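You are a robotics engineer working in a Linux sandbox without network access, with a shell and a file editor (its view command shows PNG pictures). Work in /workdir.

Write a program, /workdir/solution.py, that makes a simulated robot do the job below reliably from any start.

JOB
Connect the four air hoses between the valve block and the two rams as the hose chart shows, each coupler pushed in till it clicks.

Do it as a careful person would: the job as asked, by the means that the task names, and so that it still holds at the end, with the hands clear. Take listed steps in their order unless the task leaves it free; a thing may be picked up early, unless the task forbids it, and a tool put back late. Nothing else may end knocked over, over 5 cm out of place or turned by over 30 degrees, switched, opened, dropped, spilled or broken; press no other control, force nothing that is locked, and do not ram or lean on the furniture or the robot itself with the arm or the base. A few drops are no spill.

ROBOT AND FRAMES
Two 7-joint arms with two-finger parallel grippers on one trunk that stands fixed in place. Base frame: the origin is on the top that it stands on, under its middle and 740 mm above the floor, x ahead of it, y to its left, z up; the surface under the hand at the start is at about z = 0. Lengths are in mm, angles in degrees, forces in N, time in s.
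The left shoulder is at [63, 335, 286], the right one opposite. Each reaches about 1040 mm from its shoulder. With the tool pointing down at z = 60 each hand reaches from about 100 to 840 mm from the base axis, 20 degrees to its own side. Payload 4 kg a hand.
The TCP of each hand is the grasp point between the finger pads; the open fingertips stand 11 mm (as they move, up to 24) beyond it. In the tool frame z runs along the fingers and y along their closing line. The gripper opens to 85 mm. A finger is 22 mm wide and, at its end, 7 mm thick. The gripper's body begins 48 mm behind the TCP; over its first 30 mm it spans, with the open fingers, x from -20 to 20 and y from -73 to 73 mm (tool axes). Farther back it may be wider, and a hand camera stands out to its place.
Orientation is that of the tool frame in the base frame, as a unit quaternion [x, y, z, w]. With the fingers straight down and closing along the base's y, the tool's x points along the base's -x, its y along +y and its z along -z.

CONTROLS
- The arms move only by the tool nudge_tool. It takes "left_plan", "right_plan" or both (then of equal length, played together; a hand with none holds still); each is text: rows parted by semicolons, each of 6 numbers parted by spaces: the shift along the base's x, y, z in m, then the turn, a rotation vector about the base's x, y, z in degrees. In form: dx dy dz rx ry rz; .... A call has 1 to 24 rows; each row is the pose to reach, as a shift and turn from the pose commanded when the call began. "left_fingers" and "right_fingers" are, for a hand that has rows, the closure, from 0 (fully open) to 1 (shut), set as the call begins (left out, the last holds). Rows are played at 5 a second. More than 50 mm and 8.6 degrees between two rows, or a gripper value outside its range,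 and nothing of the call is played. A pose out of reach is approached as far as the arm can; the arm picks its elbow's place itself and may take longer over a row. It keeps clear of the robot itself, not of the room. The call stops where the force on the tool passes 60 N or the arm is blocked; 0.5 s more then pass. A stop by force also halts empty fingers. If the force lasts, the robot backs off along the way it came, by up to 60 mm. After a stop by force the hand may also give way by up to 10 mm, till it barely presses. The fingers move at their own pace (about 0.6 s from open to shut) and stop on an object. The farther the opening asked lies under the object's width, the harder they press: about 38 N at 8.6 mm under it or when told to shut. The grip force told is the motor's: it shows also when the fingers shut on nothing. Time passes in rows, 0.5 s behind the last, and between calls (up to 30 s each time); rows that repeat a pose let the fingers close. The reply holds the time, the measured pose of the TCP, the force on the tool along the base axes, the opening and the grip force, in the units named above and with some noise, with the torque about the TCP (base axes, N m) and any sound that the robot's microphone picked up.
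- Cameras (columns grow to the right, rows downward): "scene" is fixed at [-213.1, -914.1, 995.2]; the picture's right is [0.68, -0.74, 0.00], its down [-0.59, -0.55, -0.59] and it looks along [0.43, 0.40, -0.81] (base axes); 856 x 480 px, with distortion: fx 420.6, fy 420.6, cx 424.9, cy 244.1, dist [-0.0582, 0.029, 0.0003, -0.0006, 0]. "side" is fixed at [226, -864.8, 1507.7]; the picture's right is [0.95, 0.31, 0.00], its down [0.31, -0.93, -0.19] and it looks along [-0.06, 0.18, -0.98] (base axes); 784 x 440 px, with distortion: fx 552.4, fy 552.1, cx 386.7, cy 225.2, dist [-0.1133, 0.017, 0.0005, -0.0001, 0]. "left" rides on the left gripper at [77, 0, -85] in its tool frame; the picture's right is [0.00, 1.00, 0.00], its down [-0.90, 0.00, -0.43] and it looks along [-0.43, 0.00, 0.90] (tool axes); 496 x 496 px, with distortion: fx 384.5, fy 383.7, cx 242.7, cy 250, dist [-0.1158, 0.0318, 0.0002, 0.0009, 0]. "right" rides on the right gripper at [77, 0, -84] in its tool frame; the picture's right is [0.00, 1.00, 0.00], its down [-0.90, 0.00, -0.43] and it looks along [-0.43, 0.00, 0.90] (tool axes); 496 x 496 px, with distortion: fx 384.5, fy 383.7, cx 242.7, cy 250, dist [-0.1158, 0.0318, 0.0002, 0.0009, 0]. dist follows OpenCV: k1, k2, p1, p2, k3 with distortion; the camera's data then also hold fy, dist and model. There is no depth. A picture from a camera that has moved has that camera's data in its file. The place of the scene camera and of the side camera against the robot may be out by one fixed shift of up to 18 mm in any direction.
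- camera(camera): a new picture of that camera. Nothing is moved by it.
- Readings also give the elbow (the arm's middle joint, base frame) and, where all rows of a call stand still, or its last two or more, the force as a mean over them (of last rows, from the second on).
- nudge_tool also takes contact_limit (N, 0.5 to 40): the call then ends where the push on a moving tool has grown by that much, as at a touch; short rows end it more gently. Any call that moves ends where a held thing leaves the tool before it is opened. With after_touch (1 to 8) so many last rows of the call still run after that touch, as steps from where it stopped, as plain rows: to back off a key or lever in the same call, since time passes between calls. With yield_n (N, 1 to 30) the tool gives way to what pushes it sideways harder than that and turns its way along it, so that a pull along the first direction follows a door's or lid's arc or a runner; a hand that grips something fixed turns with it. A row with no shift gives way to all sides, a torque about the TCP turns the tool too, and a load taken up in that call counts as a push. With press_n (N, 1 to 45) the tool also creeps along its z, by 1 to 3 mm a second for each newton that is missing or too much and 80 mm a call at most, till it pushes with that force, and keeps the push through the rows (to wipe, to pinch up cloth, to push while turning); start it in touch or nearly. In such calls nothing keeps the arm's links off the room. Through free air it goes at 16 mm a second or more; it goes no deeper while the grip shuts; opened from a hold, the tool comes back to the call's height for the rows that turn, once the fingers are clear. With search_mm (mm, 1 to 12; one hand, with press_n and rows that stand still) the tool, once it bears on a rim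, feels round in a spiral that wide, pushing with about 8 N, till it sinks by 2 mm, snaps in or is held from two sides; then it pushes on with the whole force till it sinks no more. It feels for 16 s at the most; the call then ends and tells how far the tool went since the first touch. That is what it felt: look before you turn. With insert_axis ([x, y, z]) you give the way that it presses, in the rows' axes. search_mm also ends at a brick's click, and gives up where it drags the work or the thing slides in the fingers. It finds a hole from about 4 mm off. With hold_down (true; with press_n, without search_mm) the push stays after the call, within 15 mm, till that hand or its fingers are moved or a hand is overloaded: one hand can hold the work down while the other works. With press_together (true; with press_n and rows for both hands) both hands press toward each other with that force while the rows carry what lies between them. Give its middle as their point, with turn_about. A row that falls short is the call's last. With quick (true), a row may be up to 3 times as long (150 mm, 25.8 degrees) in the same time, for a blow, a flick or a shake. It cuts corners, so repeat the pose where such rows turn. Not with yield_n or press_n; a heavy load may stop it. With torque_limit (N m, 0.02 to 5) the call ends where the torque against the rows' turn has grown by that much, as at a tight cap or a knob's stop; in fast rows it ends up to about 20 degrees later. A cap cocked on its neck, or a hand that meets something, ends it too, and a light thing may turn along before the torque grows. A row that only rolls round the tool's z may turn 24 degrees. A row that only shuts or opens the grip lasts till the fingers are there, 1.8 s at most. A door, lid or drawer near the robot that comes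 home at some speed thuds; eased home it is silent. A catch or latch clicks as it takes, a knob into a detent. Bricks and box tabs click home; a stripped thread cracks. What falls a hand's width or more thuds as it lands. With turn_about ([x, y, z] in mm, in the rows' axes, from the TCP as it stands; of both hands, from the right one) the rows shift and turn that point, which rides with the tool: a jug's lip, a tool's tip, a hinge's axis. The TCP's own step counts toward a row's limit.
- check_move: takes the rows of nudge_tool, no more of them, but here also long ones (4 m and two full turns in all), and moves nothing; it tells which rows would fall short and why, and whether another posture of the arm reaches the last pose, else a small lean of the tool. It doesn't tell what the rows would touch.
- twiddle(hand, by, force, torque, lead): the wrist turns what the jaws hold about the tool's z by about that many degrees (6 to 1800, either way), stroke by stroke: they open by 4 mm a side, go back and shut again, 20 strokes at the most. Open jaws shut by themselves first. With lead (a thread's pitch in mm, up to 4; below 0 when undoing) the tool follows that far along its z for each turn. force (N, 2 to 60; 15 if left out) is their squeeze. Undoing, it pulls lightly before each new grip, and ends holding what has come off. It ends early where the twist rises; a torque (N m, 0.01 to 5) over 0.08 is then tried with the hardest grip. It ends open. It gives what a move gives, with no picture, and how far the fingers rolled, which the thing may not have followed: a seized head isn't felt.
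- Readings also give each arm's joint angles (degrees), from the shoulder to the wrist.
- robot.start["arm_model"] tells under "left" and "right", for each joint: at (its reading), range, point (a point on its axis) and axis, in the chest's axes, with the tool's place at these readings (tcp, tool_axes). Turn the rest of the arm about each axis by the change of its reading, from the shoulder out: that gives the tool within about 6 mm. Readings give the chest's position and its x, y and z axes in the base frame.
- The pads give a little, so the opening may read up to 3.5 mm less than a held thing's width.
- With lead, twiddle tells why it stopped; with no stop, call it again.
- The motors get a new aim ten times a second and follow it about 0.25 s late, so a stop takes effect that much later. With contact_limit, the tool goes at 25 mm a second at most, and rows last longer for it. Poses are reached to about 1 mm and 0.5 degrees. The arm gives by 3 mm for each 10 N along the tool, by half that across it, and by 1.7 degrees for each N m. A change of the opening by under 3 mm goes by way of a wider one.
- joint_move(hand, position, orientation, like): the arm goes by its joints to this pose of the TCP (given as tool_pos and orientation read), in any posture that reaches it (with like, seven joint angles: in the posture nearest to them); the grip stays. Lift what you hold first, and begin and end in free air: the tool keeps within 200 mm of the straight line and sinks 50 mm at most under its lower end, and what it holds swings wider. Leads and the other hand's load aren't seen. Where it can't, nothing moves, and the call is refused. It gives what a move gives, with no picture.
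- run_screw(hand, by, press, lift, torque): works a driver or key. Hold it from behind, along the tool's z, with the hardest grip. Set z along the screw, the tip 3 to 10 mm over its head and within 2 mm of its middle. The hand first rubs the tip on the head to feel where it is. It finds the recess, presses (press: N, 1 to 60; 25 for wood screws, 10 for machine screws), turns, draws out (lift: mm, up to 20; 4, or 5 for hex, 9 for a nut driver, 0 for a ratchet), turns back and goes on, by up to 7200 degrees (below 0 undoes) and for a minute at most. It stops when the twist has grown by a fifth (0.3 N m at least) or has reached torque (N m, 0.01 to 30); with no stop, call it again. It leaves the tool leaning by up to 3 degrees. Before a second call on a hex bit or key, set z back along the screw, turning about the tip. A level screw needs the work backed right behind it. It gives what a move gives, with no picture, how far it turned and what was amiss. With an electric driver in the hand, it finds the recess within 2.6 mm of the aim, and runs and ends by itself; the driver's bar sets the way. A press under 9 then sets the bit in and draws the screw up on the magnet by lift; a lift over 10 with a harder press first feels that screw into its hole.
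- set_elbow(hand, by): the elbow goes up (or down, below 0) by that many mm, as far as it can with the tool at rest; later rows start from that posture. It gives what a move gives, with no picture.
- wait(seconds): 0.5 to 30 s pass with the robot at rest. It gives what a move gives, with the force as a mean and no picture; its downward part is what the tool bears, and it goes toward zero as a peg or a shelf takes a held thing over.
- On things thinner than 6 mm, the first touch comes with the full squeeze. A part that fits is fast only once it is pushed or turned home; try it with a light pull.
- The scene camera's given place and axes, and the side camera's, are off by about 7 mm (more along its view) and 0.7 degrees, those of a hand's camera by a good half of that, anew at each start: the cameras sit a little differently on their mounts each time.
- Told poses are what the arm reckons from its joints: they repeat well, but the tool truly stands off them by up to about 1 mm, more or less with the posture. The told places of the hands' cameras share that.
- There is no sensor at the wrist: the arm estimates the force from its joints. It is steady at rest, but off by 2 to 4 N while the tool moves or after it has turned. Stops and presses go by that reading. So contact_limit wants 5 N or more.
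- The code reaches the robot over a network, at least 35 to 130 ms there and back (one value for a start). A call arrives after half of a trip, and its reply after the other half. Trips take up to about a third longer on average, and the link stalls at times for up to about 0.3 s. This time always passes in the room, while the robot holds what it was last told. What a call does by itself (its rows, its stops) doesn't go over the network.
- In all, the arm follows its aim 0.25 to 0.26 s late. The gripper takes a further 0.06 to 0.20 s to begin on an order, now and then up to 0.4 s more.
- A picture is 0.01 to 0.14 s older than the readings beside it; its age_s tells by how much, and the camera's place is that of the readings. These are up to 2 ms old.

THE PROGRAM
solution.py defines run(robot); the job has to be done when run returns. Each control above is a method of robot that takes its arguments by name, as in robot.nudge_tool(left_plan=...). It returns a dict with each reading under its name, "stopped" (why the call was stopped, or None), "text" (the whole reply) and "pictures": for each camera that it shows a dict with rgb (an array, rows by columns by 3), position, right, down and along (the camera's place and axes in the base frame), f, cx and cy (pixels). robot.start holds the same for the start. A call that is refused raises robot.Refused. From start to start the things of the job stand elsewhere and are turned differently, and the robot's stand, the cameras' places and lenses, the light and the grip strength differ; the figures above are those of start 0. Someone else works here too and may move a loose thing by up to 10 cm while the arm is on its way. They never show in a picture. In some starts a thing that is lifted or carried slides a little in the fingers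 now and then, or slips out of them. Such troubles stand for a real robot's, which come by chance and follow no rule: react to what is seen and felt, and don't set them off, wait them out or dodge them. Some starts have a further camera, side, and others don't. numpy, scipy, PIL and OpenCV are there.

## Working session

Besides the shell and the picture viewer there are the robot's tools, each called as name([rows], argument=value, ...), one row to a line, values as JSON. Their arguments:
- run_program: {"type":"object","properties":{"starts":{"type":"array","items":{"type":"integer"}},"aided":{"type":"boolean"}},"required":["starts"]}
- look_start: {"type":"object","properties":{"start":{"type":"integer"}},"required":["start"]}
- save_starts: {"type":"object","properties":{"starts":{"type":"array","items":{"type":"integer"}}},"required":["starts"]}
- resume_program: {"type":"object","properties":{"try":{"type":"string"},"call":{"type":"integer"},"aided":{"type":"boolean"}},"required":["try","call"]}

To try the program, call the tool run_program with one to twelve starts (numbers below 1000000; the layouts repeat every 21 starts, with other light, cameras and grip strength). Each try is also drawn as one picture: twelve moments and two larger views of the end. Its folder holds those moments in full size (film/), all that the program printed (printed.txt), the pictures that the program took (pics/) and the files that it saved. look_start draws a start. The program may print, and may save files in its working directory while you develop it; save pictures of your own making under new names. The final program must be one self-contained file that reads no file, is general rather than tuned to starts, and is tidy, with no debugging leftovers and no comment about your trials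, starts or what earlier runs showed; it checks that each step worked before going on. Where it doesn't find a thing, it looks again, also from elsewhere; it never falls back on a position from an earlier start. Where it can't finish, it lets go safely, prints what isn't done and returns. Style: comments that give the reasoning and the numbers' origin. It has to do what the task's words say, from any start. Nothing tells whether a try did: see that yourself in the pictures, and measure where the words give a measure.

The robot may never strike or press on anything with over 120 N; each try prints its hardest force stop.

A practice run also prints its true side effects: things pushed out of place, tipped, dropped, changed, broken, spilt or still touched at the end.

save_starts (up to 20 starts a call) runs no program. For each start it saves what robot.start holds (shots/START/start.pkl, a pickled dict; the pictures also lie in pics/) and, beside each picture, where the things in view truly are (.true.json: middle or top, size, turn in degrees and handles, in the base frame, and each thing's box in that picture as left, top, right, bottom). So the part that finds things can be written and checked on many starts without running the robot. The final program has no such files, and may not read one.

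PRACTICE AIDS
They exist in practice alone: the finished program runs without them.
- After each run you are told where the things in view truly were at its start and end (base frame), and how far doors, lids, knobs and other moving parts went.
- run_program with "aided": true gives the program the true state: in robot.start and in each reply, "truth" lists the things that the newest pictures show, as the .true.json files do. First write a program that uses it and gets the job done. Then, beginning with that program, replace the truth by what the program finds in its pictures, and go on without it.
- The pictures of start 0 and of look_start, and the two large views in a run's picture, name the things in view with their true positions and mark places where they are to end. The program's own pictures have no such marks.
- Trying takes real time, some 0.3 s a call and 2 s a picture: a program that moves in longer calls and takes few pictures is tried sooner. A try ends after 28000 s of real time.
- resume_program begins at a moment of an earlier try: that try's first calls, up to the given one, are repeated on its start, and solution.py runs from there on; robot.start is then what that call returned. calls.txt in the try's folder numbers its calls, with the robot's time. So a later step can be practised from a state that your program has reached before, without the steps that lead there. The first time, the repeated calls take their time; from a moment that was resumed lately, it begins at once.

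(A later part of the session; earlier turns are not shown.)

run_program(starts=[57,60,61,62,42,43,47,48,49,52,54,53], aided=true)

```text
start 57: the program ran to its end; ended at 647 s after 291 calls; force stops 0; side effects: none; picture: runs/017_start57/film.png
truly, at the start (base frame, mm): blue air hose middle [207.0, 62.0, 4.0]; blue coupler middle [64.0, -52.0, 8.0], turned 128.0 degrees; blue coupler middle [358.0, 168.0, 8.0], turned -54.0 degrees; orange air hose middle [631.0, 417.0, 7.0]; orange coupler middle [685.0, 238.0, 8.0], turned -155.0 degrees; orange coupler middle [661.0, 600.0, 8.0], turned -20.0 degrees; green air hose middle [539.0, 314.0, 4.0]; green coupler middle [441.0, 124.0, 8.0], turned 153.0 degrees; green coupler middle [642.0, 501.0, 8.0], turned -24.0 degrees; yellow air hose middle [233.0, 173.0, 4.0]; yellow coupler middle [119.0, 17.0, 8.0], turned 143.0 degrees; yellow coupler middle [357.0, 322.0, 8.0], turned -39.0 degrees; hose chart middle [251.0, 562.0, 183.0], turned 46.0 degrees
truly, at the end (base frame, mm): blue air hose middle [341.0, 213.0, 27.0]; blue coupler middle [244.0, 254.0, 40.0], turned -134.0 degrees; blue coupler middle [300.0, 312.0, 40.0], turned 43.0 degrees; orange air hose middle [461.0, 336.0, 26.0]; orange coupler middle [452.0, 464.0, 40.0], turned 45.0 degrees; orange coupler middle [333.0, 343.0, 40.0], turned 46.0 degrees; green air hose middle [342.0, 218.0, 32.0]; green coupler middle [183.0, 196.0, 40.0], turned 45.0 degrees; green coupler middle [364.0, 375.0, 39.0], turned 42.0 degrees; yellow air hose middle [524.0, 397.0, 29.0]; yellow coupler middle [511.0, 524.0, 40.0], turned 45.0 degrees; yellow coupler middle [396.0, 407.0, 40.0], turned 30.0 degrees; hose chart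 middle [250.0, 567.0, 183.0], turned 45.0 degrees
.   0. ] 0.03815472711098133
pull 0.19030453334308234 6.037418790817024 9.823005793036108 {'pop', 'snap'}
green hose: connected to valve 3
measured [579.8  18.6  -1.  293.3  -8.8   0. ] guess [581.2  22.5   8.  294.8   0.    0. ]
taken 0 0 0 [ -1.9   0.   -0.1  -0.  -14.    0. ] way yaws [159. 158. 158. 158.  63.   0.   0.   0.   0.] top 108.47759006765166
held [ -1.9   0.   -0.1  -0.  -14.    0. ] -> [ -1.9  -0.1  -0.3   0.  -16.3   0. ] 0.04657801941105436
pull -1.0599089577258851 7.3094744798004685 8.275462309075971 {'snap'}
green hose: connected to dose ram A
All four hoses are connected.

start 60: the program ran to its end; ended at 659 s after 264 calls; force stops 0; side effects: none; picture: runs/017_start60/film.png
truly, at the start (base frame, mm): blue air hose middle [213.0, -367.0, 8.0]; blue coupler middle [143.0, -197.0, 8.0], turned -153.0 degrees; blue coupler middle [277.0, -540.0, 8.0], turned 13.0 degrees; orange air hose middle [200.0, -624.0, 4.0]; orange coupler middle [136.0, -441.0, 8.0], turned 18.0 degrees; orange coupler middle [251.0, -811.0, 8.0], turned -164.0 degrees; green air hose middle [180.0, -728.0, 4.0]; green coupler middle [146.0, -517.0, 8.0], turned 8.0 degrees; green coupler middle [199.0, -941.0, 8.0], turned -174.0 degrees; yellow air hose middle [265.0, -311.0, 4.0]; yellow coupler middle [277.0, -119.0, 8.0], turned 1.0 degrees; yellow coupler middle [215.0, -496.0, 8.0], turned 162.0 degrees; star cookie middle [435.0, 125.0, 14.0], turned -60.0 degrees; star cookie middle [325.0, 110.0, 14.0], turned 9.0 degrees
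truly, at the end (base frame, mm): blue air hose middle [210.0, -395.0, 24.0]; blue coupler middle [307.0, -433.0, 40.0], turned 95.0 degrees; blue coupler middle [307.0, -352.0, 40.0], turned 100.0 degrees; orange air hose middle [210.0, -563.0, 28.0]; orange coupler middle [308.0, -648.0, 40.0], turned -48.0 degrees; orange coupler middle [308.0, -478.0, 40.0], turned -94.0 degrees; green air hose middle [212.0, -395.0, 30.0]; green coupler middle [307.0, -268.0, 40.0], turned -86.0 degrees; green coupler middle [307.0, -523.0, 40.0], turned -92.0 degrees; yellow air hose middle [210.0, -650.0, 26.0]; yellow coupler middle [307.0, -568.0, 40.0], turned -79.0 degrees; yellow coupler middle [308.0, -732.0, 40.0], turned -90.0 degrees; hose chart middle [544.0, -469.0, 183.0], turned -74.0 degrees
0.1  0. ] 0.04399465707959255
pull -0.3629792299806503 5.34179379989185 7.69995311559192 {'snap'}
green hose: connected to valve 3
measured [ -53.6 -696.3    8.   216.8    0.     0. ] guess [ -53.9 -697.2    8.   216.5    0.     0. ]
taken 0 0 0 [ 0.   0.  -0.2  0.   5.   0. ] way yaws [-143. -143. -143. -143.  130.   33.    0.    0.    0.    0.] top 276.81547222855244
held [ 0.   0.  -0.2  0.   5.   0. ] -> [ 0.4  0.  -0.8  0.   4.8  0. ] 0.03226941759602845
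pull -0.5358908072362408 5.406126443486796 9.000183314450723 {'snap'}
green hose: connected to dose ram A
All four hoses are connected.

start 61: the program ran to its end; ended at 682 s after 269 calls; force stops 0; side effects: none; picture: runs/017_start61/film.png
truly, at the start (base frame, mm): blue air hose middle [289.0, -319.0, 4.0]; blue coupler middle [279.0, -136.0, 8.0], turned 2.0 degrees; blue coupler middle [286.0, -503.0, 8.0], turned -180.0 degrees; orange air hose middle [290.0, -759.0, 4.0]; orange coupler middle [264.0, -567.0, 8.0], turned 7.0 degrees; orange coupler middle [303.0, -952.0, 8.0], turned -175.0 degrees; green air hose middle [162.0, -696.0, 4.0]; green coupler middle [94.0, -493.0, 8.0], turned 18.0 degrees; green coupler middle [216.0, -902.0, 8.0], turned -164.0 degrees; yellow air hose middle [253.0, -235.0, 4.0]; yellow coupler middle [221.0, -45.0, 8.0], turned 9.0 degrees; yellow coupler middle [272.0, -428.0, 8.0], turned -173.0 degrees; star cookie middle [435.0, 125.0, 14.0], turned -60.0 degrees; star cookie middle [325.0, 110.0, 14.0], turned 9.0 degrees; fondant ring middle [240.0, 95.0, 14.0], turned -90.0 degrees; sugar topper middle [315.0, 195.0, 31.0], turned -90.0 degrees
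truly, at the end (base frame, mm): blue air hose middle [210.0, -395.0, 24.0]; blue coupler middle [306.0, -433.0, 40.0], turned -111.0 degrees; blue coupler middle [308.0, -352.0, 40.0], turned -95.0 degrees; orange air hose middle [210.0, -563.0, 27.0]; orange coupler middle [307.0, -648.0, 40.0], turned -84.0 degrees; orange coupler middle [306.0, -478.0, 39.0], turned -102.0 degrees; green air hose middle [211.0, -396.0, 30.0]; green coupler middle [307.0, -268.0, 40.0], turned -108.0 degrees; green coupler middle [306.0, -523.0, 40.0], turned -92.0 degrees; yellow air hose middle [210.0, -650.0, 26.0]; yellow coupler middle [308.0, -568.0, 39.0], turned -78.0 degrees; yellow coupler middle [307.0, -732.0, 40.0], turned -87.0 degrees; hose chart middle [523.0, -452.0, 183.0], turned -84.0 degrees
2.9  0. ] 0.03645965256119015
pull 1.2411974455362305 6.50994717921471 11.999989898334452 {'snap'}
green hose: connected to valve 3
measured [ -97.3 -626.4   -1.1  190.7   -4.9    0. ] guess [ -95.9 -626.9    8.   191.1    0.     0. ]
taken 0 0 0 [ 0.   0.  -1.1 -0.   5.   0. ] way yaws [-169. -169. -169. -169.  162.   76.    0.    0.    0.    0.] top 306.1011739228764
held [ 0.   0.  -1.1 -0.   5.   0. ] -> [-0.  -0.  -1.1 -0.   3.1  0. ] 0.02881429775526449
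pull -0.8883614814879952 5.508116963099679 8.199883995912144 {'snap'}
green hose: connected to dose ram A
All four hoses are connected.

start 62: the program ran to its end; ended at 685 s after 259 calls; force stops 0; side effects: none; picture: runs/017_start62/film.png
truly, at the start (base frame, mm): blue air hose middle [254.0, -202.0, 4.0]; blue coupler middle [302.0, -379.0, 8.0], turned -164.0 degrees; orange air hose middle [190.0, -757.0, 4.0]; orange coupler middle [241.0, -570.0, 8.0], turned -16.0 degrees; orange coupler middle [127.0, -940.0, 8.0], turned 162.0 degrees; green air hose middle [71.0, -630.0, 4.0]; green coupler middle [73.0, -416.0, 8.0], turned -1.0 degrees; green coupler middle [55.0, -843.0, 8.0], turned 177.0 degrees; yellow air hose middle [165.0, -296.0, 4.0]; yellow coupler middle [199.0, -487.0, 8.0], turned -169.0 degrees; hose chart middle [541.0, -500.0, 183.0], turned -89.0 degrees; star cookie middle [435.0, 125.0, 14.0], turned -60.0 degrees; star cookie middle [325.0, 110.0, 14.0], turned 9.0 degrees; pastry board middle [355.0, 195.0, 4.0], turned -90.0 degrees
truly, at the end (base frame, mm): blue air hose middle [209.0, -395.0, 27.0]; blue coupler middle [307.0, -433.0, 40.0], turned 102.0 degrees; blue coupler middle [307.0, -352.0, 40.0], turned -71.0 degrees; orange air hose middle [210.0, -563.0, 29.0]; orange coupler middle [308.0, -478.0, 40.0], turned -88.0 degrees; orange coupler middle [307.0, -648.0, 40.0], turned -90.0 degrees; green air hose middle [213.0, -395.0, 23.0]; green coupler middle [307.0, -268.0, 40.0], turned 89.0 degrees; green coupler middle [307.0, -523.0, 40.0], turned -94.0 degrees; yellow air hose middle [208.0, -650.0, 32.0]; yellow coupler middle [307.0, -568.0, 40.0], turned -88.0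 degrees; yellow coupler middle [307.0, -732.0, 40.0], turned -89.0 degrees; hose chart middle [541.0, -500.0, 183.0], turned -89.0 degrees
  -0.7  0. ] 0.06721221415162502
pull -0.4998914797932941 5.093557518177012 9.100961492883352 {'snap'}
blue hose: connected to valve 1
measured [   1.5 -596.1    8.   226.3   -0.     0. ] guess [   1.9 -598.2    8.   226.     0.     0. ]
taken 0 1 0 [ 0.   0.  -0.2  0.   5.   0. ] way yaws [-134. -134. -134. -134.  136.   34.    0.    0.    0.    0.] top 287.266859731853
held [ 0.   0.  -0.2  0.   5.   0. ] -> [ 0.9  0.1 -1.2 -0.1  4.1  0. ] 0.07077302308816952
pull 0.10963725327833082 4.70609348930039 9.803037596936138 {'snap'}
blue hose: connected to dose ram B
All four hoses are connected.

start 42: the program ran to its end; ended at 605 s after 259 calls; force stops 0; side effects: none; picture: runs/017_start42/film.png
truly, at the start (base frame, mm): blue air hose middle [224.0, -239.0, 7.0]; blue coupler middle [229.0, -57.0, 8.0], turned 2.0 degrees; blue coupler middle [179.0, -415.0, 8.0], turned 176.0 degrees; orange air hose middle [292.0, -769.0, 4.0]; orange coupler middle [299.0, -575.0, 8.0], turned -3.0 degrees; orange coupler middle [272.0, -961.0, 8.0], turned 175.0 degrees; green air hose middle [89.0, -711.0, 4.0]; green coupler middle [35.0, -504.0, 8.0], turned 14.0 degrees; green coupler middle [130.0, -920.0, 8.0], turned -168.0 degrees; yellow air hose middle [222.0, -393.0, 4.0]; yellow coupler middle [200.0, -201.0, 8.0], turned 4.0 degrees; yellow coupler middle [233.0, -587.0, 8.0], turned -177.0 degrees; hose chart middle [499.0, -531.0, 183.0], turned -93.0 degrees; star cookie middle [435.0, 75.0, 14.0], turned -60.0 degrees; star cookie middle [325.0, 60.0, 14.0], turned 9.0 degrees; pastry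 board middle [355.0, 145.0, 4.0], turned -90.0 degrees
truly, at the end (base frame, mm): blue air hose middle [209.0, -442.0, 30.0]; blue coupler middle [309.0, -402.0, 40.0], turned -76.0 degrees; blue coupler middle [307.0, -483.0, 40.0], turned -91.0 degrees; orange air hose middle [211.0, -614.0, 27.0]; orange coupler middle [308.0, -527.0, 40.0], turned 88.0 degrees; orange coupler middle [308.0, -698.0, 40.0], turned -93.0 degrees; green air hose middle [213.0, -446.0, 28.0]; green coupler middle [308.0, -318.0, 40.0], turned 89.0 degrees; green coupler middle [307.0, -573.0, 40.0], turned 97.0 degrees; yellow air hose middle [211.0, -699.0, 25.0]; yellow coupler middle [309.0, -782.0, 40.0], turned -132.0 degrees; yellow coupler middle [307.0, -618.0, 40.0], turned -92.0 degrees; hose chart middle [499.0, -531.0, 183.0], turned -93.0 degrees
0.  -1.1 -0.   3.6  0. ] 0.03528593445355713
pull 1.4532560743154652 7.0790793951127275 12.498873645591997 {'snap'}
blue hose: connected to dose ram B
measured [  38.6 -606.2    8.   240.9    0.     0. ] guess [  37.4 -607.4    8.   240.7    0.     0. ]
taken 0 2 0 [ 0.  0.  0. -0. -0.  0.] way yaws [-119. -119. -119. -119.  -48.    0.    0.    0.    0.] top 109.99999999999997
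held [ 0.  0.  0. -0. -0.  0.] -> [ 1.  -0.1  0.1 -0.1  0.1  0. ] 0.030804547784222445
pull -0.016472490549411294 4.773898406556429 9.29980260624378 {'snap'}
blue hose: connected to valve 1
All four hoses are connected.

start 43: the program ran to its end; ended at 648 s after 267 calls; force stops 0; side effects: none; picture: runs/017_start43/film.png
truly, at the start (base frame, mm): blue air hose middle [155.0, -244.0, 4.0]; blue coupler middle [122.0, -63.0, 8.0], turned 9.0 degrees; blue coupler middle [176.0, -426.0, 8.0], turned -172.0 degrees; orange air hose middle [296.0, -733.0, 4.0]; orange coupler middle [304.0, -539.0, 8.0], turned -3.0 degrees; orange coupler middle [276.0, -925.0, 8.0], turned 175.0 degrees; green air hose middle [155.0, -727.0, 4.0]; green coupler middle [118.0, -516.0, 8.0], turned 9.0 degrees; green coupler middle [177.0, -939.0, 8.0], turned -173.0 degrees; yellow air hose middle [271.0, -326.0, 4.0]; yellow coupler middle [302.0, -135.0, 8.0], turned -10.0 degrees; yellow coupler middle [227.0, -514.0, 8.0], turned 168.0 degrees; star cookie middle [435.0, 125.0, 14.0], turned -60.0 degrees; star cookie middle [325.0, 110.0, 14.0], turned 9.0 degrees; pastry board middle [355.0, 195.0, 4.0], turned -90.0 degrees; sugar topper middle [315.0, 195.0, 31.0], turned -90.0 degrees
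truly, at the end (base frame, mm): blue air hose middle [209.0, -395.0, 28.0]; blue coupler middle [307.0, -433.0, 40.0], turned -92.0 degrees; blue coupler middle [308.0, -352.0, 40.0], turned -91.0 degrees; orange air hose middle [210.0, -563.0, 26.0]; orange coupler middle [308.0, -648.0, 40.0], turned 90.0 degrees; orange coupler middle [307.0, -478.0, 40.0], turned -98.0 degrees; green air hose middle [212.0, -396.0, 26.0]; green coupler middle [307.0, -268.0, 40.0], turned 90.0 degrees; green coupler middle [306.0, -523.0, 40.0], turned 94.0 degrees; yellow air hose middle [210.0, -651.0, 26.0]; yellow coupler middle [307.0, -568.0, 40.0], turned -86.0 degrees; yellow coupler middle [308.0, -732.0, 40.0], turned -86.0 degrees; hose chart middle [542.0, -562.0, 183.0], turned -102.0 degrees
5.2  0. ] 0.02381562803894904
pull -0.7908810937143702 5.671763785268941 10.397669444459368 {'snap'}
blue hose: connected to valve 1
measured [  34.1 -633.8    8.   240.3   -0.     0. ] guess [  32.1 -637.2    8.   240.5    0.     0. ]
taken 0 1 0 [ 0.  -0.  -0.2  0.   5.   0. ] way yaws [-120. -120. -120. -120.  144.   36.    0.    0.    0.    0.] top 290.498287838074
held [ 0.  -0.  -0.2  0.   5.   0. ] -> [ 0.7  0.  -0.5 -0.   4.8  0. ] 0.029000041314222336
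pull -0.8224995307119587 5.706482463695939 9.499531655920565 {'snap'}
blue hose: connected to dose ram B
All four hoses are connected.

start 47: the program ran to its end; ended at 692 s after 268 calls; force stops 0; side effects: none; picture: runs/017_start47/film.png
truly, at the start (base frame, mm): blue air hose middle [132.0, -340.0, 7.0]; blue coupler middle [56.0, -505.0, 9.0], turned 146.0 degrees; orange air hose middle [288.0, -759.0, 4.0]; orange coupler middle [310.0, -567.0, 8.0], turned -8.0 degrees; orange coupler middle [253.0, -949.0, 8.0], turned 171.0 degrees; green air hose middle [126.0, -636.0, 5.0]; green coupler middle [67.0, -434.0, 9.0], turned -133.0 degrees; green coupler middle [130.0, -847.0, 8.0], turned -3.0 degrees; yellow air hose middle [181.0, -308.0, 4.0]; yellow coupler middle [119.0, -124.0, 8.0], turned 18.0 degrees; yellow coupler middle [231.0, -495.0, 8.0], turned -164.0 degrees; hose chart middle [547.0, -563.0, 183.0], turned -98.0 degrees; star cookie middle [435.0, 125.0, 14.0], turned -60.0 degrees; star cookie middle [325.0, 110.0, 14.0], turned 9.0 degrees
truly, at the end (base frame, mm): blue air hose middle [209.0, -393.0, 28.0]; blue coupler middle [308.0, -352.0, 40.0], turned 88.0 degrees; blue coupler middle [307.0, -433.0, 40.0], turned -94.0 degrees; orange air hose middle [211.0, -562.0, 25.0]; orange coupler middle [308.0, -477.0, 40.0], turned 82.0 degrees; orange coupler middle [308.0, -648.0, 40.0], turned -93.0 degrees; green air hose middle [213.0, -395.0, 26.0]; green coupler middle [308.0, -268.0, 40.0], turned 90.0 degrees; green coupler middle [308.0, -522.0, 40.0], turned 92.0 degrees; yellow air hose middle [210.0, -649.0, 24.0]; yellow coupler middle [308.0, -732.0, 40.0], turned -119.0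 degrees; yellow coupler middle [307.0, -568.0, 40.0], turned -94.0 degrees; hose chart middle [547.0, -563.0, 183.0], turned -98.0 degrees
-0.9  0. ] 0.046084536918972484
pull 0.26632760920423276 3.763976221558262 7.304708557143192 {'snap'}
blue hose: connected to valve 1
measured [  30.5 -617.2    8.   234.    -0.     0. ] guess [  30.2 -620.     8.   234.7    0.     0. ]
taken 0 1 0 [-0.  -0.  -0.2  0.   5.   0. ] way yaws [-126. -126. -126. -126.  140.   35.    0.    0.    0.    0.] top 289.7593822934964
held [-0.  -0.  -0.2  0.   5.   0. ] -> [ 0.2 -0.1 -0.3 -0.   4.8  0. ] 0.03801125776848495
pull 0.19696335752003236 6.00562013971191 9.804012685268258 {'snap'}
blue hose: connected to dose ram B
All four hoses are connected.

start 48: the program ran to its end; ended at 568 s after 258 calls; force stops 0; side effects: none; picture: runs/017_start48/film.png
truly, at the start (base frame, mm): blue air hose middle [344.0, 144.0, 7.0]; blue coupler middle [181.0, 61.0, 8.0], turned 119.0 degrees; blue coupler middle [519.0, 194.0, 8.0], turned -77.0 degrees; orange air hose middle [520.0, 475.0, 4.0]; orange coupler middle [373.0, 349.0, 8.0], turned 130.0 degrees; orange coupler middle [675.0, 592.0, 8.0], turned -52.0 degrees; green air hose middle [593.0, 449.0, 4.0]; green coupler middle [418.0, 327.0, 8.0], turned 124.0 degrees; green coupler middle [777.0, 558.0, 8.0], turned -58.0 degrees; yellow air hose middle [348.0, 109.0, 4.0]; yellow coupler middle [225.0, -42.0, 8.0], turned 138.0 degrees; yellow coupler middle [476.0, 254.0, 8.0], turned -41.0 degrees; hose chart middle [258.0, 567.0, 183.0], turned 43.0 degrees
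truly, at the end (base frame, mm): blue air hose middle [342.0, 212.0, 27.0]; blue coupler middle [244.0, 254.0, 40.0], turned 46.0 degrees; blue coupler middle [301.0, 311.0, 40.0], turned 44.0 degrees; orange air hose middle [460.0, 335.0, 23.0]; orange coupler middle [452.0, 464.0, 40.0], turned -138.0 degrees; orange coupler middle [333.0, 343.0, 40.0], turned 41.0 degrees; green air hose middle [341.0, 218.0, 31.0]; green coupler middle [183.0, 196.0, 40.0], turned 45.0 degrees; green coupler middle [364.0, 375.0, 39.0], turned 30.0 degrees; yellow air hose middle [522.0, 396.0, 27.0]; yellow coupler middle [396.0, 407.0, 40.0], turned -134.0 degrees; yellow coupler middle [512.0, 524.0, 40.0], turned -136.0 degrees; hose chart middle [258.0, 567.0, 183.0], turned 43.0 degrees
 -0.2 -5.3  0. ] 0.04011992059466407
pull 0.3215876492260422 6.534914317214511 12.303835151107368 {'snap'}
green hose: connected to valve 3
measured [578.9  19.4   0.6 296.2  -6.2   0. ] guess [579.1  21.    8.  297.5   0.    0. ]
taken 0 0 0 [ -1.9   0.   -0.5   0.  -14.    0. ] way yaws [163. 161. 161. 161.  64.   0.   0.   0.   0.] top 108.84532171274827
held [ -1.9   0.   -0.5   0.  -14.    0. ] -> [ -1.   -0.   -0.8   0.1 -14.4   0. ] 0.05114994906347696
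pull -1.1773569419021332 7.172656844793281 8.768202032224215 {'snap'}
green hose: connected to dose ram A
All four hoses are connected.

start 49: the program ran to its end; ended at 637 s after 286 calls; force stops 0; side effects: none; picture: runs/017_start49/film.png
truly, at the start (base frame, mm): blue air hose middle [233.0, -395.0, 4.0]; blue coupler middle [166.0, -224.0, 8.0], turned 20.0 degrees; blue coupler middle [288.0, -570.0, 8.0], turned -161.0 degrees; orange air hose middle [120.0, -736.0, 4.0]; orange coupler middle [95.0, -544.0, 8.0], turned 7.0 degrees; orange coupler middle [133.0, -929.0, 8.0], turned -175.0 degrees; green air hose middle [255.0, -757.0, 4.0]; green coupler middle [190.0, -554.0, 8.0], turned 17.0 degrees; green coupler middle [307.0, -964.0, 8.0], turned -165.0 degrees; yellow air hose middle [279.0, -267.0, 5.0]; yellow coupler middle [316.0, -77.0, 8.0], turned 167.0 degrees; yellow coupler middle [232.0, -455.0, 8.0], turned -26.0 degrees; star cookie middle [435.0, 75.0, 14.0], turned -60.0 degrees; star cookie middle [325.0, 60.0, 14.0], turned 9.0 degrees; sugar topper middle [315.0, 145.0, 31.0], turned -90.0 degrees; pastry board middle [355.0, 145.0, 4.0], turned -90.0 degrees
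truly, at the end (base frame, mm): blue air hose middle [208.0, -443.0, 30.0]; blue coupler middle [307.0, -402.0, 40.0], turned -85.0 degrees; blue coupler middle [307.0, -483.0, 40.0], turned -96.0 degrees; orange air hose middle [211.0, -613.0, 25.0]; orange coupler middle [307.0, -528.0, 40.0], turned -86.0 degrees; orange coupler middle [308.0, -698.0, 40.0], turned -90.0 degrees; green air hose middle [213.0, -445.0, 28.0]; green coupler middle [308.0, -318.0, 40.0], turned 93.0 degrees; green coupler middle [308.0, -573.0, 40.0], turned -91.0 degrees; yellow air hose middle [210.0, -700.0, 29.0]; yellow coupler middle [307.0, -618.0, 40.0], turned 87.0 degrees; yellow coupler middle [309.0, -782.0, 40.0], turned -91.0 degrees; hose chart middle [540.0, -560.0, 183.0], turned -92.0 degrees
0. ] -> [ 1.8 -0.1 -0.4 -0.   5.1  0. ] 0.03215224132256969
pull -0.8419395046578007 5.104809730002665 9.093217675657105 {'snap'}
blue hose: connected to dose ram B
measured [  36.3 -607.7    8.   240.6    0.     0. ] guess [  36.1 -608.7    8.   240.     0.     0. ]
taken 0 2 0 [ 0.  0.  0. -0. -0.  0.] way yaws [-120. -119. -119. -119.  -48.    0.    0.    0.    0.] top 110.0
held [ 0.  0.  0. -0. -0.  0.] -> [ 1.4 -0.1 -0.1 -0.   0.2  0. ] 0.029074289355497905
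pull -0.7523177511734491 4.640631259437433 9.495299725304676 {'snap'}
blue hose: connected to valve 1
All four hoses are connected.

start 52: the program ran to its end; ended at 670 s after 270 calls; force stops 0; side effects: none; picture: runs/017_start52/film.png
truly, at the start (base frame, mm): blue air hose middle [239.0, -228.0, 4.0]; blue coupler middle [289.0, -51.0, 8.0], turned -17.0 degrees; blue coupler middle [177.0, -400.0, 8.0], turned 161.0 degrees; orange air hose middle [265.0, -679.0, 4.0]; orange coupler middle [303.0, -489.0, 8.0], turned -12.0 degrees; orange coupler middle [215.0, -866.0, 8.0], turned 166.0 degrees; green air hose middle [122.0, -675.0, 4.0]; green coupler middle [88.0, -464.0, 8.0], turned 8.0 degrees; green coupler middle [141.0, -888.0, 8.0], turned -174.0 degrees; yellow air hose middle [298.0, -209.0, 4.0]; yellow coupler middle [339.0, -20.0, 8.0], turned -18.0 degrees; yellow coupler middle [268.0, -400.0, 8.0], turned 175.0 degrees; hose chart middle [543.0, -553.0, 183.0], turned -76.0 degrees; star cookie middle [435.0, 125.0, 14.0], turned -60.0 degrees; star cookie middle [325.0, 110.0, 14.0], turned 9.0 degrees
truly, at the end (base frame, mm): blue air hose middle [209.0, -395.0, 28.0]; blue coupler middle [307.0, -433.0, 40.0], turned 105.0 degrees; blue coupler middle [308.0, -352.0, 40.0], turned -94.0 degrees; orange air hose middle [210.0, -562.0, 26.0]; orange coupler middle [307.0, -648.0, 40.0], turned -78.0 degrees; orange coupler middle [307.0, -478.0, 40.0], turned -94.0 degrees; green air hose middle [213.0, -395.0, 25.0]; green coupler middle [307.0, -268.0, 40.0], turned -80.0 degrees; green coupler middle [308.0, -522.0, 40.0], turned -95.0 degrees; yellow air hose middle [210.0, -650.0, 27.0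]; yellow coupler middle [307.0, -567.0, 40.0], turned -86.0 degrees; yellow coupler middle [308.0, -732.0, 40.0], turned -88.0 degrees; hose chart middle [543.0, -553.0, 183.0], turned -76.0 degrees
0.6  0. ] 0.028650695871358368
pull 0.11232749239977594 4.365272861672264 8.799299810575759 {'snap'}
blue hose: connected to valve 1
measured [  26.2 -626.2    8.   237.9   -0.     0. ] guess [  25.4 -627.3    8.   238.2    0.     0. ]
taken 0 1 0 [ 0.   0.  -0.2 -0.   5.   0. ] way yaws [-122. -122. -122. -122.  143.   36.    0.    0.    0.    0.] top 289.7482899115044
held [ 0.   0.  -0.2 -0.   5.   0. ] -> [ 0.6  0.1 -0.3  0.1  4.7  0. ] 0.03258666360522978
pull 0.10832725355895467 5.840287891090002 8.598951460993275 {'snap'}
blue hose: connected to dose ram B
All four hoses are connected.

start 54: the program ran to its end; ended at 524 s after 245 calls; force stops 0; side effects: none; picture: runs/017_start54/film.png
truly, at the start (base frame, mm): blue air hose middle [377.0, 112.0, 4.0]; blue coupler middle [262.0, -31.0, 8.0], turned 140.0 degrees; blue coupler middle [502.0, 247.0, 8.0], turned -42.0 degrees; orange air hose middle [565.0, 504.0, 4.0]; orange coupler middle [445.0, 352.0, 8.0], turned 141.0 degrees; orange coupler middle [695.0, 648.0, 8.0], turned -41.0 degrees; green air hose middle [513.0, 347.0, 4.0]; green coupler middle [398.0, 166.0, 8.0], turned 147.0 degrees; green coupler middle [638.0, 519.0, 8.0], turned -35.0 degrees; yellow air hose middle [243.0, 228.0, 4.0]; yellow coupler middle [122.0, 77.0, 8.0], turned 140.0 degrees; yellow coupler middle [374.0, 370.0, 8.0], turned -42.0 degrees; hose chart middle [264.0, 576.0, 183.0], turned 37.0 degrees
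truly, at the end (base frame, mm): blue air hose middle [341.0, 214.0, 27.0]; blue coupler middle [243.0, 255.0, 40.0], turned -138.0 degrees; blue coupler middle [300.0, 311.0, 40.0], turned -127.0 degrees; orange air hose middle [461.0, 335.0, 25.0]; orange coupler middle [333.0, 343.0, 40.0], turned 49.0 degrees; orange coupler middle [453.0, 464.0, 40.0], turned 44.0 degrees; green air hose middle [342.0, 218.0, 31.0]; green coupler middle [183.0, 196.0, 40.0], turned 43.0 degrees; green coupler middle [364.0, 375.0, 40.0], turned 43.0 degrees; yellow air hose middle [523.0, 397.0, 29.0]; yellow coupler middle [511.0, 524.0, 40.0], turned 47.0 degrees; yellow coupler middle [395.0, 407.0, 40.0], turned -131.0 degrees; hose chart middle [264.0, 576.0, 183.0], turned 37.0 degrees
  0.  0. -0. -0.  0.] -> [ 0.2 -0.1 -0.  -0.   0.3  0. ] 0.04518712699984416
pull -1.6882169396937199 7.439153598070115 8.27789802942142 {'snap'}
yellow hose: connected to nozzle ram B
measured [483.4 187.6   8.  242.6  -0.    0. ] guess [482.9 187.5   8.  241.2   0.    0. ]
taken 0 5 0 [ 0.  0.  0. -0. -0.  0.] way yaws [106. 108. 108. 108.  43.   0.   0.   0.   0.] top 110.0
held [ 0.  0.  0. -0. -0.  0.] -> [-0.5 -0.1  0.  -0.1 -0.6  0. ] 0.04789715568485871
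pull -1.7977669720297755 6.069341611109882 8.768111019661346 {'snap'}
yellow hose: connected to valve 4
All four hoses are connected.

start 53: the program ran to its end; ended at 712 s after 272 calls; force stops 0; side effects: none; picture: runs/017_start53/film.png
truly, at the start (base frame, mm): blue air hose middle [302.0, -353.0, 4.0]; blue coupler middle [292.0, -170.0, 8.0], turned 1.0 degrees; blue coupler middle [305.0, -537.0, 8.0], turned -178.0 degrees; orange air hose middle [288.0, -632.0, 4.0]; orange coupler middle [286.0, -439.0, 8.0], turned -4.0 degrees; orange coupler middle [289.0, -826.0, 8.0], turned -179.0 degrees; green air hose middle [188.0, -732.0, 4.0]; green coupler middle [241.0, -525.0, 8.0], turned -15.0 degrees; green coupler middle [122.0, -936.0, 8.0], turned 163.0 degrees; yellow air hose middle [172.0, -335.0, 4.0]; yellow coupler middle [168.0, -142.0, 8.0], turned 0.0 degrees; yellow coupler middle [164.0, -528.0, 8.0], turned 179.0 degrees; hose chart middle [518.0, -533.0, 183.0], turned -82.0 degrees; star cookie middle [435.0, 125.0, 14.0], turned -60.0 degrees; star cookie middle [325.0, 110.0, 14.0], turned 9.0 degrees
truly, at the end (base frame, mm): blue air hose middle [211.0, -396.0, 22.0]; blue coupler middle [308.0, -433.0, 40.0], turned 89.0 degrees; blue coupler middle [307.0, -352.0, 40.0], turned -95.0 degrees; orange air hose middle [211.0, -562.0, 25.0]; orange coupler middle [308.0, -648.0, 40.0], turned 86.0 degrees; orange coupler middle [308.0, -478.0, 40.0], turned -96.0 degrees; green air hose middle [212.0, -395.0, 27.0]; green coupler middle [307.0, -268.0, 40.0], turned 84.0 degrees; green coupler middle [307.0, -523.0, 39.0], turned -99.0 degrees; yellow air hose middle [211.0, -650.0, 23.0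]; yellow coupler middle [307.0, -567.0, 39.0], turned -83.0 degrees; yellow coupler middle [308.0, -732.0, 40.0], turned -87.0 degrees; hose chart middle [518.0, -533.0, 183.0], turned -82.0 degrees
ve was stopped (stopped (right hand): the arm was blocked (hand on something outside); the commanded pose is now the measured one)
measured [ -38.8 -716.     8.   223.1   -0.     0. ] guess [ -40.  -716.3    8.   221.8    0.     0. ]
taken 0 0 0 [ 0.   0.  -0.2  0.   5.   0. ] way yaws [-138. -137. -137. -137.  134.   33.    0.    0.    0.    0.] top 280.7548439687181
held [ 0.   0.  -0.2  0.   5.   0. ] -> [ 2.7 -0.1  0.  -0.1  6.6  0. ] 0.032471613393838486
pull -1.42765213158418 5.4400671566039795 10.100200317356745 {'snap'}
green hose: connected to dose ram A
All four hoses are connected.
```

```bash
cd /workdir; for d in runs/017_*; do echo "== $d refused $(grep -c REFUSED $d/log.txt)"; grep -v '^  \|^measured\|^held\|^pull\|^taken\|connected to\|^module\|^\[' $d/log.txt | cut -c1-170; grep '^  #' $d/log.txt | grep 'pop\|thud\|blocked\|passed its' | cut -c1-250; done
```

```text
== runs/017_start42 refused 0
All four hoses are connected.
== runs/017_start43 refused 0
All four hoses are connected.
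== runs/017_start47 refused 0
All four hoses are connected.
== runs/017_start48 refused 0
All four hoses are connected.
== runs/017_start49 refused 1
blue hose: shifted for a better grip
All four hoses are connected.
== runs/017_start52 refused 1
All four hoses are connected.
== runs/017_start53 refused 0
green hose: a move was stopped (stopped (right hand): the arm was blocked (hand on something outside); the commanded pose is now the measured one)
All four hoses are connected.
  #234 joint r t=609 real=1.0/1113 p=[ 735.5 -406.1  471.1] F=[ 1.7 -0.6 -0.7] w=85.7 q=[ 22  20  53  96  85 -41  70] dq=71 stopped (right hand): the arm was blocked (hand on something outside); the commanded pose is now the measured one stops so far
== runs/017_start54 refused 0
All four hoses are connected.
== runs/017_start57 refused 0
green hose: it did not click in
All four hoses are connected.
  #237 joint l t=542 real=4.3/1060 p=[447.8 116.4 483. ] F=[-0.6 -0.2  0.1] w=15.7 q=[ 31  15   0  56   4 102 150] dq=0  heard: pop
== runs/017_start60 refused 0
All four hoses are connected.
== runs/017_start61 refused 0
All four hoses are connected.
== runs/017_start62 refused 0
All four hoses are connected.
```

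```bash
cd /workdir; grep -n -A9 -B8 '#234 ' runs/017_start53/log.txt | cut -c1-230; echo; grep -n -B32 -A42 '#237 ' runs/017_start57/log.txt | cut -c1-200; grep REFUSED runs/017_*/log.txt | cut -c1-330
```

```text
280-  #227 camera right 1.2s
281-  #228 joint r t=593 real=4.4/1097 p=[ 180.4 -499.7  417.2] F=[-0.6 -0.7 -1.3] w=85.1 q=[  36   35  130   96  169 -106   96] dq=5  
282-  #229 camera right 1.0s
283-  #230 joint r t=599 real=5.3/1103 p=[ 179.3 -169.2  416.6] F=[ 0.6  0.4 -0.7] w=85.1 q=[ 143   19  132   97  163 -112  -12] dq=7  
284-  #231 camera right 1.2s
285-   green 0 [-359.1 -216.3    8. ] -139 cost 0.0 (9.4, 0, 0, array([5., 0.]))
286-  #232 joint r t=604 real=3.2/1109 p=[ 501.4 -108.2  414.4] F=[ 0.2 -0.3 -0.1] w=85.1 q=[ 89  18  99  96 129 -71  24] dq=5  
287-  #233 joint r t=608 real=2.9/1112 p=[ 734.  -406.3  471.7] F=[-33.7  22.4  -6.1] w=85.7 q=[ 25  20  56  96  88 -38  66] dq=7  
288:  #234 joint r t=609 real=1.0/1113 p=[ 735.5 -406.1  471.1] F=[ 1.7 -0.6 -0.7] w=85.7 q=[ 22  20  53  96  85 -41  70] dq=71 stopped (right hand): the arm was blocked (hand on something outside); the commanded pose is now the m
289-green hose: a move was stopped (stopped (right hand): the arm was blocked (hand on something outside); the commanded pose is now the measured one)
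290-  #235 nudge r t=610 real=1.6/1115 p=[ 735.1 -407.8  471. ] F=[ 0.6  0.1 -0.8] w=85.1 q=[ 22  20  54  96  86 -41  69] dq=0  stops so far: 1
291-  #236 joint r t=613 real=2.1/1117 p=[ 500.1 -731.2  776.8] F=[ 2.2  0.  -0.1] w=85.1 q=[-1 -6 41 89 61 -5 97] dq=3  stops so far: 1
292-  #237 joint r t=615 real=2.6/1120 p=[ 105.9 -756.9  873.9] F=[ 3.1 -1.4  0.9] w=85.1 q=[-25 -29  27  80  42  30 117] dq=2  stops so far: 1
293-  #238 joint r t=618 real=2.4/1122 p=[ 421.6 -471.5  569. ] F=[1.2 0.  0.8] w=85.1 q=[  6 -18  14  88  15  68 130] dq=1  stops so far: 1
294-  #239 joint r t=621 real=1.9/1124 p=[ 180.  -169.8  416.9] F=[ 1.3  0.9 -0.5] w=85.1 q=[ 34  -7  -3  95 -10 105 142] dq=4  stops so far: 1
295-  #240 camera right 1.3s
296-  #241 joint r t=636 real=10.8/1137 p=[ 180.4 -499.6  416.9] F=[ 1.5  0.9 -0.2] w=85.1 q=[ -36   -6    3   95   11  104 -139] dq=4  stops so far: 1
297-  #242 camera right 1.5s

263-  #211 joint l t=488 real=14.4/967 p=[533.9 270.9 114.3] F=[ 0.8  0.9 -2.9] w=16.0 q=[  7  35   0  96   0  49 -17] dq=1  
264-  #212 joint l t=492 real=11.5/978 p=[425.6 378.  116.7] F=[ 0.5  1.2 -2.5] w=16.0 q=[ -8  24  -1 117   1  39  52] dq=1  
265-  #213 camera left 2.0s
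266-held [ 0.  0.  0. -0. -0.  0.] -> [ 0.1 -0.   0.1  0.  -0.6  0. ] 0.049257408919779685
267-  #214 nudge l t=494 real=4.0/985 p=[416.7 386.9  56.1] F=[ 0.2  0.7 -2. ] w=16.0 q=[ -9  31  -1 121   2  28  52] dq=0  
268-  #215 nudge l t=496 real=4.6/989 p=[400.1 403.2  56.9] F=[  8.5 -12.6  -2.9] w=16.0 q=[-14  30  -2 124   2  25  56] dq=0  heard: snap
269-  #216 nudge l t=498 real=3.2/992 p=[401.9 401.6  56.2] F=[-5.6  6.6  0.1] w=16.0 q=[-12  31   0 123   2  27  54] dq=0  
270-pull -1.3636517533861203 5.574466787179984 8.625126540795394 {'snap'}
271-  #217 nudge l t=498 real=1.5/994 p=[401.3 401.7  56.7] F=[ 4.5 -4.9 -2.6] w=16.0 q=[-13  30  -1 124   2  26  55] dq=0  
272-  #218 nudge l t=500 real=1.5/995 p=[401.4 402.   56.5] F=[-0.1  0.1 -0.2] w=27.5 q=[-12  30  -1 124   2  26  54] dq=0  
273-  #219 nudge l t=501 real=1.3/997 p=[401.9 401.6 127.5] F=[ 0.6  1.  -0.2] w=27.5 q=[-13  21  -2 119   2  40  55] dq=0  
274-yellow hose: connected to valve 4
275-  #220 nudge l t=503 real=1.1/998 p=[402.  401.5 127. ] F=[ 0.3  1.  -0.4] w=85.1 q=[-13  21  -2 119   2  40  55] dq=0  
276-  #221 joint l t=507 real=4.5/1003 p=[672.3 503.5 347.6] F=[0.3 0.3 1.5] w=85.1 q=[-24  44  -2  36 -13  94  65] dq=2  
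277-  #222 camera left 1.4s
278-  #223 joint l t=510 real=4.3/1009 p=[438.6 269.4 417.1] F=[ 0.8 -0.5 -0.3] w=85.1 q=[ -5   1  -5  88 -11  80  45] dq=5  
279-  #224 camera left 1.8s
280-  #225 joint l t=515 real=4.1/1015 p=[268.5 -26.2 418.4] F=[0.  0.2 0.3] w=85.1 q=[ 59  11  -2  74   2  91 -16] dq=2  
281-  #226 camera left 1.9s
282-   green 0 [-373.7   40.6    8. ] -136 cost 50.3 (10.1, 4, 0, array([-7.,  0.]))
283-  #227 joint l t=525 real=8.5/1027 p=[620.6  99.7 144.9] F=[-1.6  3.2  1.8] w=85.1 q=[ 14  58  -8  44  -5  89 133] dq=1  
284-  #228 camera left 1.5s
285-  #229 joint l t=528 real=2.9/1032 p=[565.7  75.6 110.6] F=[-2.4  2.4  1. ] w=85.1 q=[ 23  42  -8  84  12  48 145] dq=1  
286-  #230 camera left 1.5s
287-measured [576.7  73.    8.   -0.3  -0.    0. ] guess [576.3  75.5   8.   -1.3   0.    0. ]
288-taken 0 4 0 [-1.   0.  -0.5 -0.  -7.   0. ] way yaws [-136. -135. -135. -135. -135. -135.  -55.  -55.  -55.  -55.    0.    0.    0.    0.] top 466.0
289-  #231 nudge l t=532 real=3.2/1041 p=[565.2  73.1 110. ] F=[-2.   2.6  2.4] w=27.2 q=[ 24  42  -8  84  12  48 144] dq=0  
290-  #232 nudge l t=533 real=1.1/1043 p=[573.4  73.   45.3] F=[-0.8 -0.1  2. ] w=27.2 q=[ 24  48  -8  85  14  41 142] dq=0  
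291-  #233 nudge l t=535 real=1.4/1044 p=[574.9  73.1  25. ] F=[-0.2 -0.9  0.2] w=27.2 q=[ 24  50  -7  86  14  39 142] dq=0  
292-  #234 nudge l t=536 real=2.5/1046 p=[575.9  73.6  25.7] F=[0.4 0.5 1. ] w=15.7 q=[ 24  50  -7  85  14  39 142] dq=0  
293-  #235 nudge l t=538 real=3.6/1050 p=[565.3  73.6 109.8] F=[-0.6  1.6  0.5] w=15.7 q=[ 24  42  -8  84  12  49 143] dq=0  
294-  #236 joint l t=540 real=5.5/1056 p=[506.4 101.  315.8] F=[-7.1  3.4 -7.3] w=15.7 q=[ 20  23 -14  77   9  75 146] dq=1  
295:  #237 joint l t=542 real=4.3/1060 p=[447.8 116.4 483. ] F=[-0.6 -0.2  0.1] w=15.7 q=[ 31  15   0  56   4 102 150] dq=0  heard: pop
296-  #238 joint l t=544 real=5.7/1066 p=[365.8  93.8 482.8] F=[-0.5  0.5 -0.1] w=15.7 q=[ 40   8  -2  66   6 102 126] dq=3  
297-  #239 joint l t=548 real=8.2/1074 p=[368.8  99.1 461.6] F=[-0.5  1.2 -3.7] w=15.7 q=[ 42  14   1  63   6 107  60] dq=1  
298-  #240 joint l t=551 real=5.1/1079 p=[395.9 254.7 280.8] F=[ 1.6  0.1 -1.6] w=15.7 q=[ 21   8   2 104   7  70  79] dq=2  
299-  #241 joint l t=553 real=5.6/1085 p=[395.4 335.9 135.6] F=[ 2.5 -1.8 -2.5] w=16.0 q=[  3  21   0 117   7  46  43] dq=1  
300-  #242 joint l t=554 real=2.0/1087 p=[394.4 346.2 117.3] F=[ 1.7  0.3 -1.9] w=16.0 q=[  1  24   0 118   7  44  38] dq=0  
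301-  #243 camera left 1.3s
302-held [-1.   0.  -0.5 -0.  -7.   0. ] -> [-2.1  0.  -0.9 -0.2 -6.   0. ] 0.03815472711098133
303-  #244 nudge l t=556 real=3.6/1092 p=[385.  355.7  57.9] F=[-0.1 -1.6 -1.4] w=16.0 q=[  0  30   0 124   8  30  38] dq=0  
304-  #245 nudge l t=558 real=4.3/1096 p=[368.9 370.5  57.8] F=[ 11.8 -17.4  -5. ] w=15.7 q=[ -4  29   0 128   8  26  42] dq=0  heard: snap
305-  #246 nudge l t=560 real=3.2/1099 p=[370.7 369.3  56.6] F=[-5.1  8.8 -2.1] w=15.7 q=[ -2  30   1 126   9  29  39] dq=0  
306-pull 0.19030453334308234 6.037418790817024 9.823005793036108 {'pop', 'snap'}
307-  #247 nudge l t=560 real=1.7/1101 p=[370.3 369.2  57.2] F=[ 3.2 -5.1 -3.2] w=15.7 q=[ -3  29   0 127   9  28  40] dq=0  
308-  #248 nudge l t=562 real=1.6/1103 p=[370.2 369.5  58.4] F=[ 1.3  0.7 -0.2] w=26.9 q=[ -2  29   1 127   9  28  40] dq=0  
309-  #249 nudge l t=563 real=1.1/1104 p=[376.1 364.3 128.2] F=[ 0.5  1.3 -0.5] w=26.9 q=[ -3  20  -1 121   7  43  41] dq=0  
310-green hose: connected to valve 3
311-  #250 nudge l t=565 real=1.5/1105 p=[375.8 364.2 127.8] F=[ 0.5  1.4 -0.3] w=85.1 q=[ -3  20  -1 122   7  43  41] dq=0  
312-  #251 joint l t=568 real=2.0/1107 p=[248.6 274.8 271.6] F=[1.9 1.2 0.5] w=85.1 q=[-16 -20 -15 128 -12  66  50] dq=2  
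313-  #252 camera left 1.2s
314-  seat 1 0.04 1.3
315-  seat 2 0.04 1.1
316-  seat 4 0.05 0.7
317-  seat 3 0.04 0.8
318-  #253 joint l t=571 real=2.0/1111 p=[432.3 460.7 272. ] F=[ 0.9  1.2 -1.2] w=85.1 q=[-24  12   1 100  -9  65  74] dq=1  
319-  #254 camera left 2.1s
320-  seat 6 0.05 0.5
321-  seat 5 0.06 0.5
322-  seat 7 0.09 -1.2
323-  #255 nudge l t=572 real=1.1/1115 p=[432.2 460.2 272.3] F=[ 0.8  1.4 -1.8] w=85.1 q=[-24  12   1 101  -9  65  74] dq=0  
324-  #256 joint l t=576 real=3.1/1118 p=[672.3 503.6 347.1] F=[-0.2  1.6 -1.6] w=85.1 q=[-23  44   0  36 -14  94  66] dq=1  
325-  #257 camera left 1.2s
326-  #258 joint l t=579 real=2.7/1122 p=[439.  269.6 417.1] F=[ 2.7 -0.2 -1.4] w=85.1 q=[ -6   1  -6  88 -11  80  46] dq=6  
327-  #259 camera left 1.5s
328-  #260 joint l t=584 real=3.3/1128 p=[268.7 -26.6 418.5] F=[-0.2  3.3  0.2] w=85.1 q=[ 58  11  -2  74   1  91 -16] dq=2  
329-  #261 camera left 1.5s
330-   green 50 [-347.2   54.8    8. ] 166 cost 22.0 (19.8, None, 0, array([-0.,  0.]))
331-   green 95 [-303.4   43.8    8. ] 165 cost 23.8 None
332-   green 122 [-277.5   37.     8. ] 165 cost 24.9 None
333-  #262 joint l t=587 real=2.0/1133 p=[ 164.2 -134.   416.8] F=[-0.1  1.  -0.5] w=85.1 q=[ 82  13  -2  74  11  81 -40] dq=2  
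334-  #263 camera left 1.3s
335-  #264 joint l t=591 real=4.3/1139 p=[559.8 250.5 417.1] F=[ 2.7  0.4 -1.5] w=85.1 q=[ 8 15  0 71  0 78  1] dq=0  
336-  #265 camera left 1.3s
337-  #266 joint l t=595 real=2.9/1143 p=[722.3 426.9 396.8] F=[ 2.2  1.5 -1.9] w=85.1 q=[-10  34  -1  48  -3  74  57] dq=1  
runs/017_start49/log.txt:  #176 joint_move REFUSED it found no way there; nothing moved {'hand': 'right', 'position': [68.59831079842954, -899.5960224951408, 145.06867944733395], 'like': [-104.18361217221789, 56.210555207644795, -28.38704783702289, 52.784997041258585, 13.262629472825633, 87.69534247705771, 138.80937870714203], '
runs/017_start52/log.txt:  #147 joint_move REFUSED it found no way there; nothing moved {'hand': 'right', 'position': [438.7552051605523, -941.8577001739964, 786.9518109253846], 'like': [-8.461715985906089, 43.91027284203618, 82.50706449595684, 54.655251487666405, 40.157038799356904, 25.02116521642471, -97.34728033954849], 'orie
```

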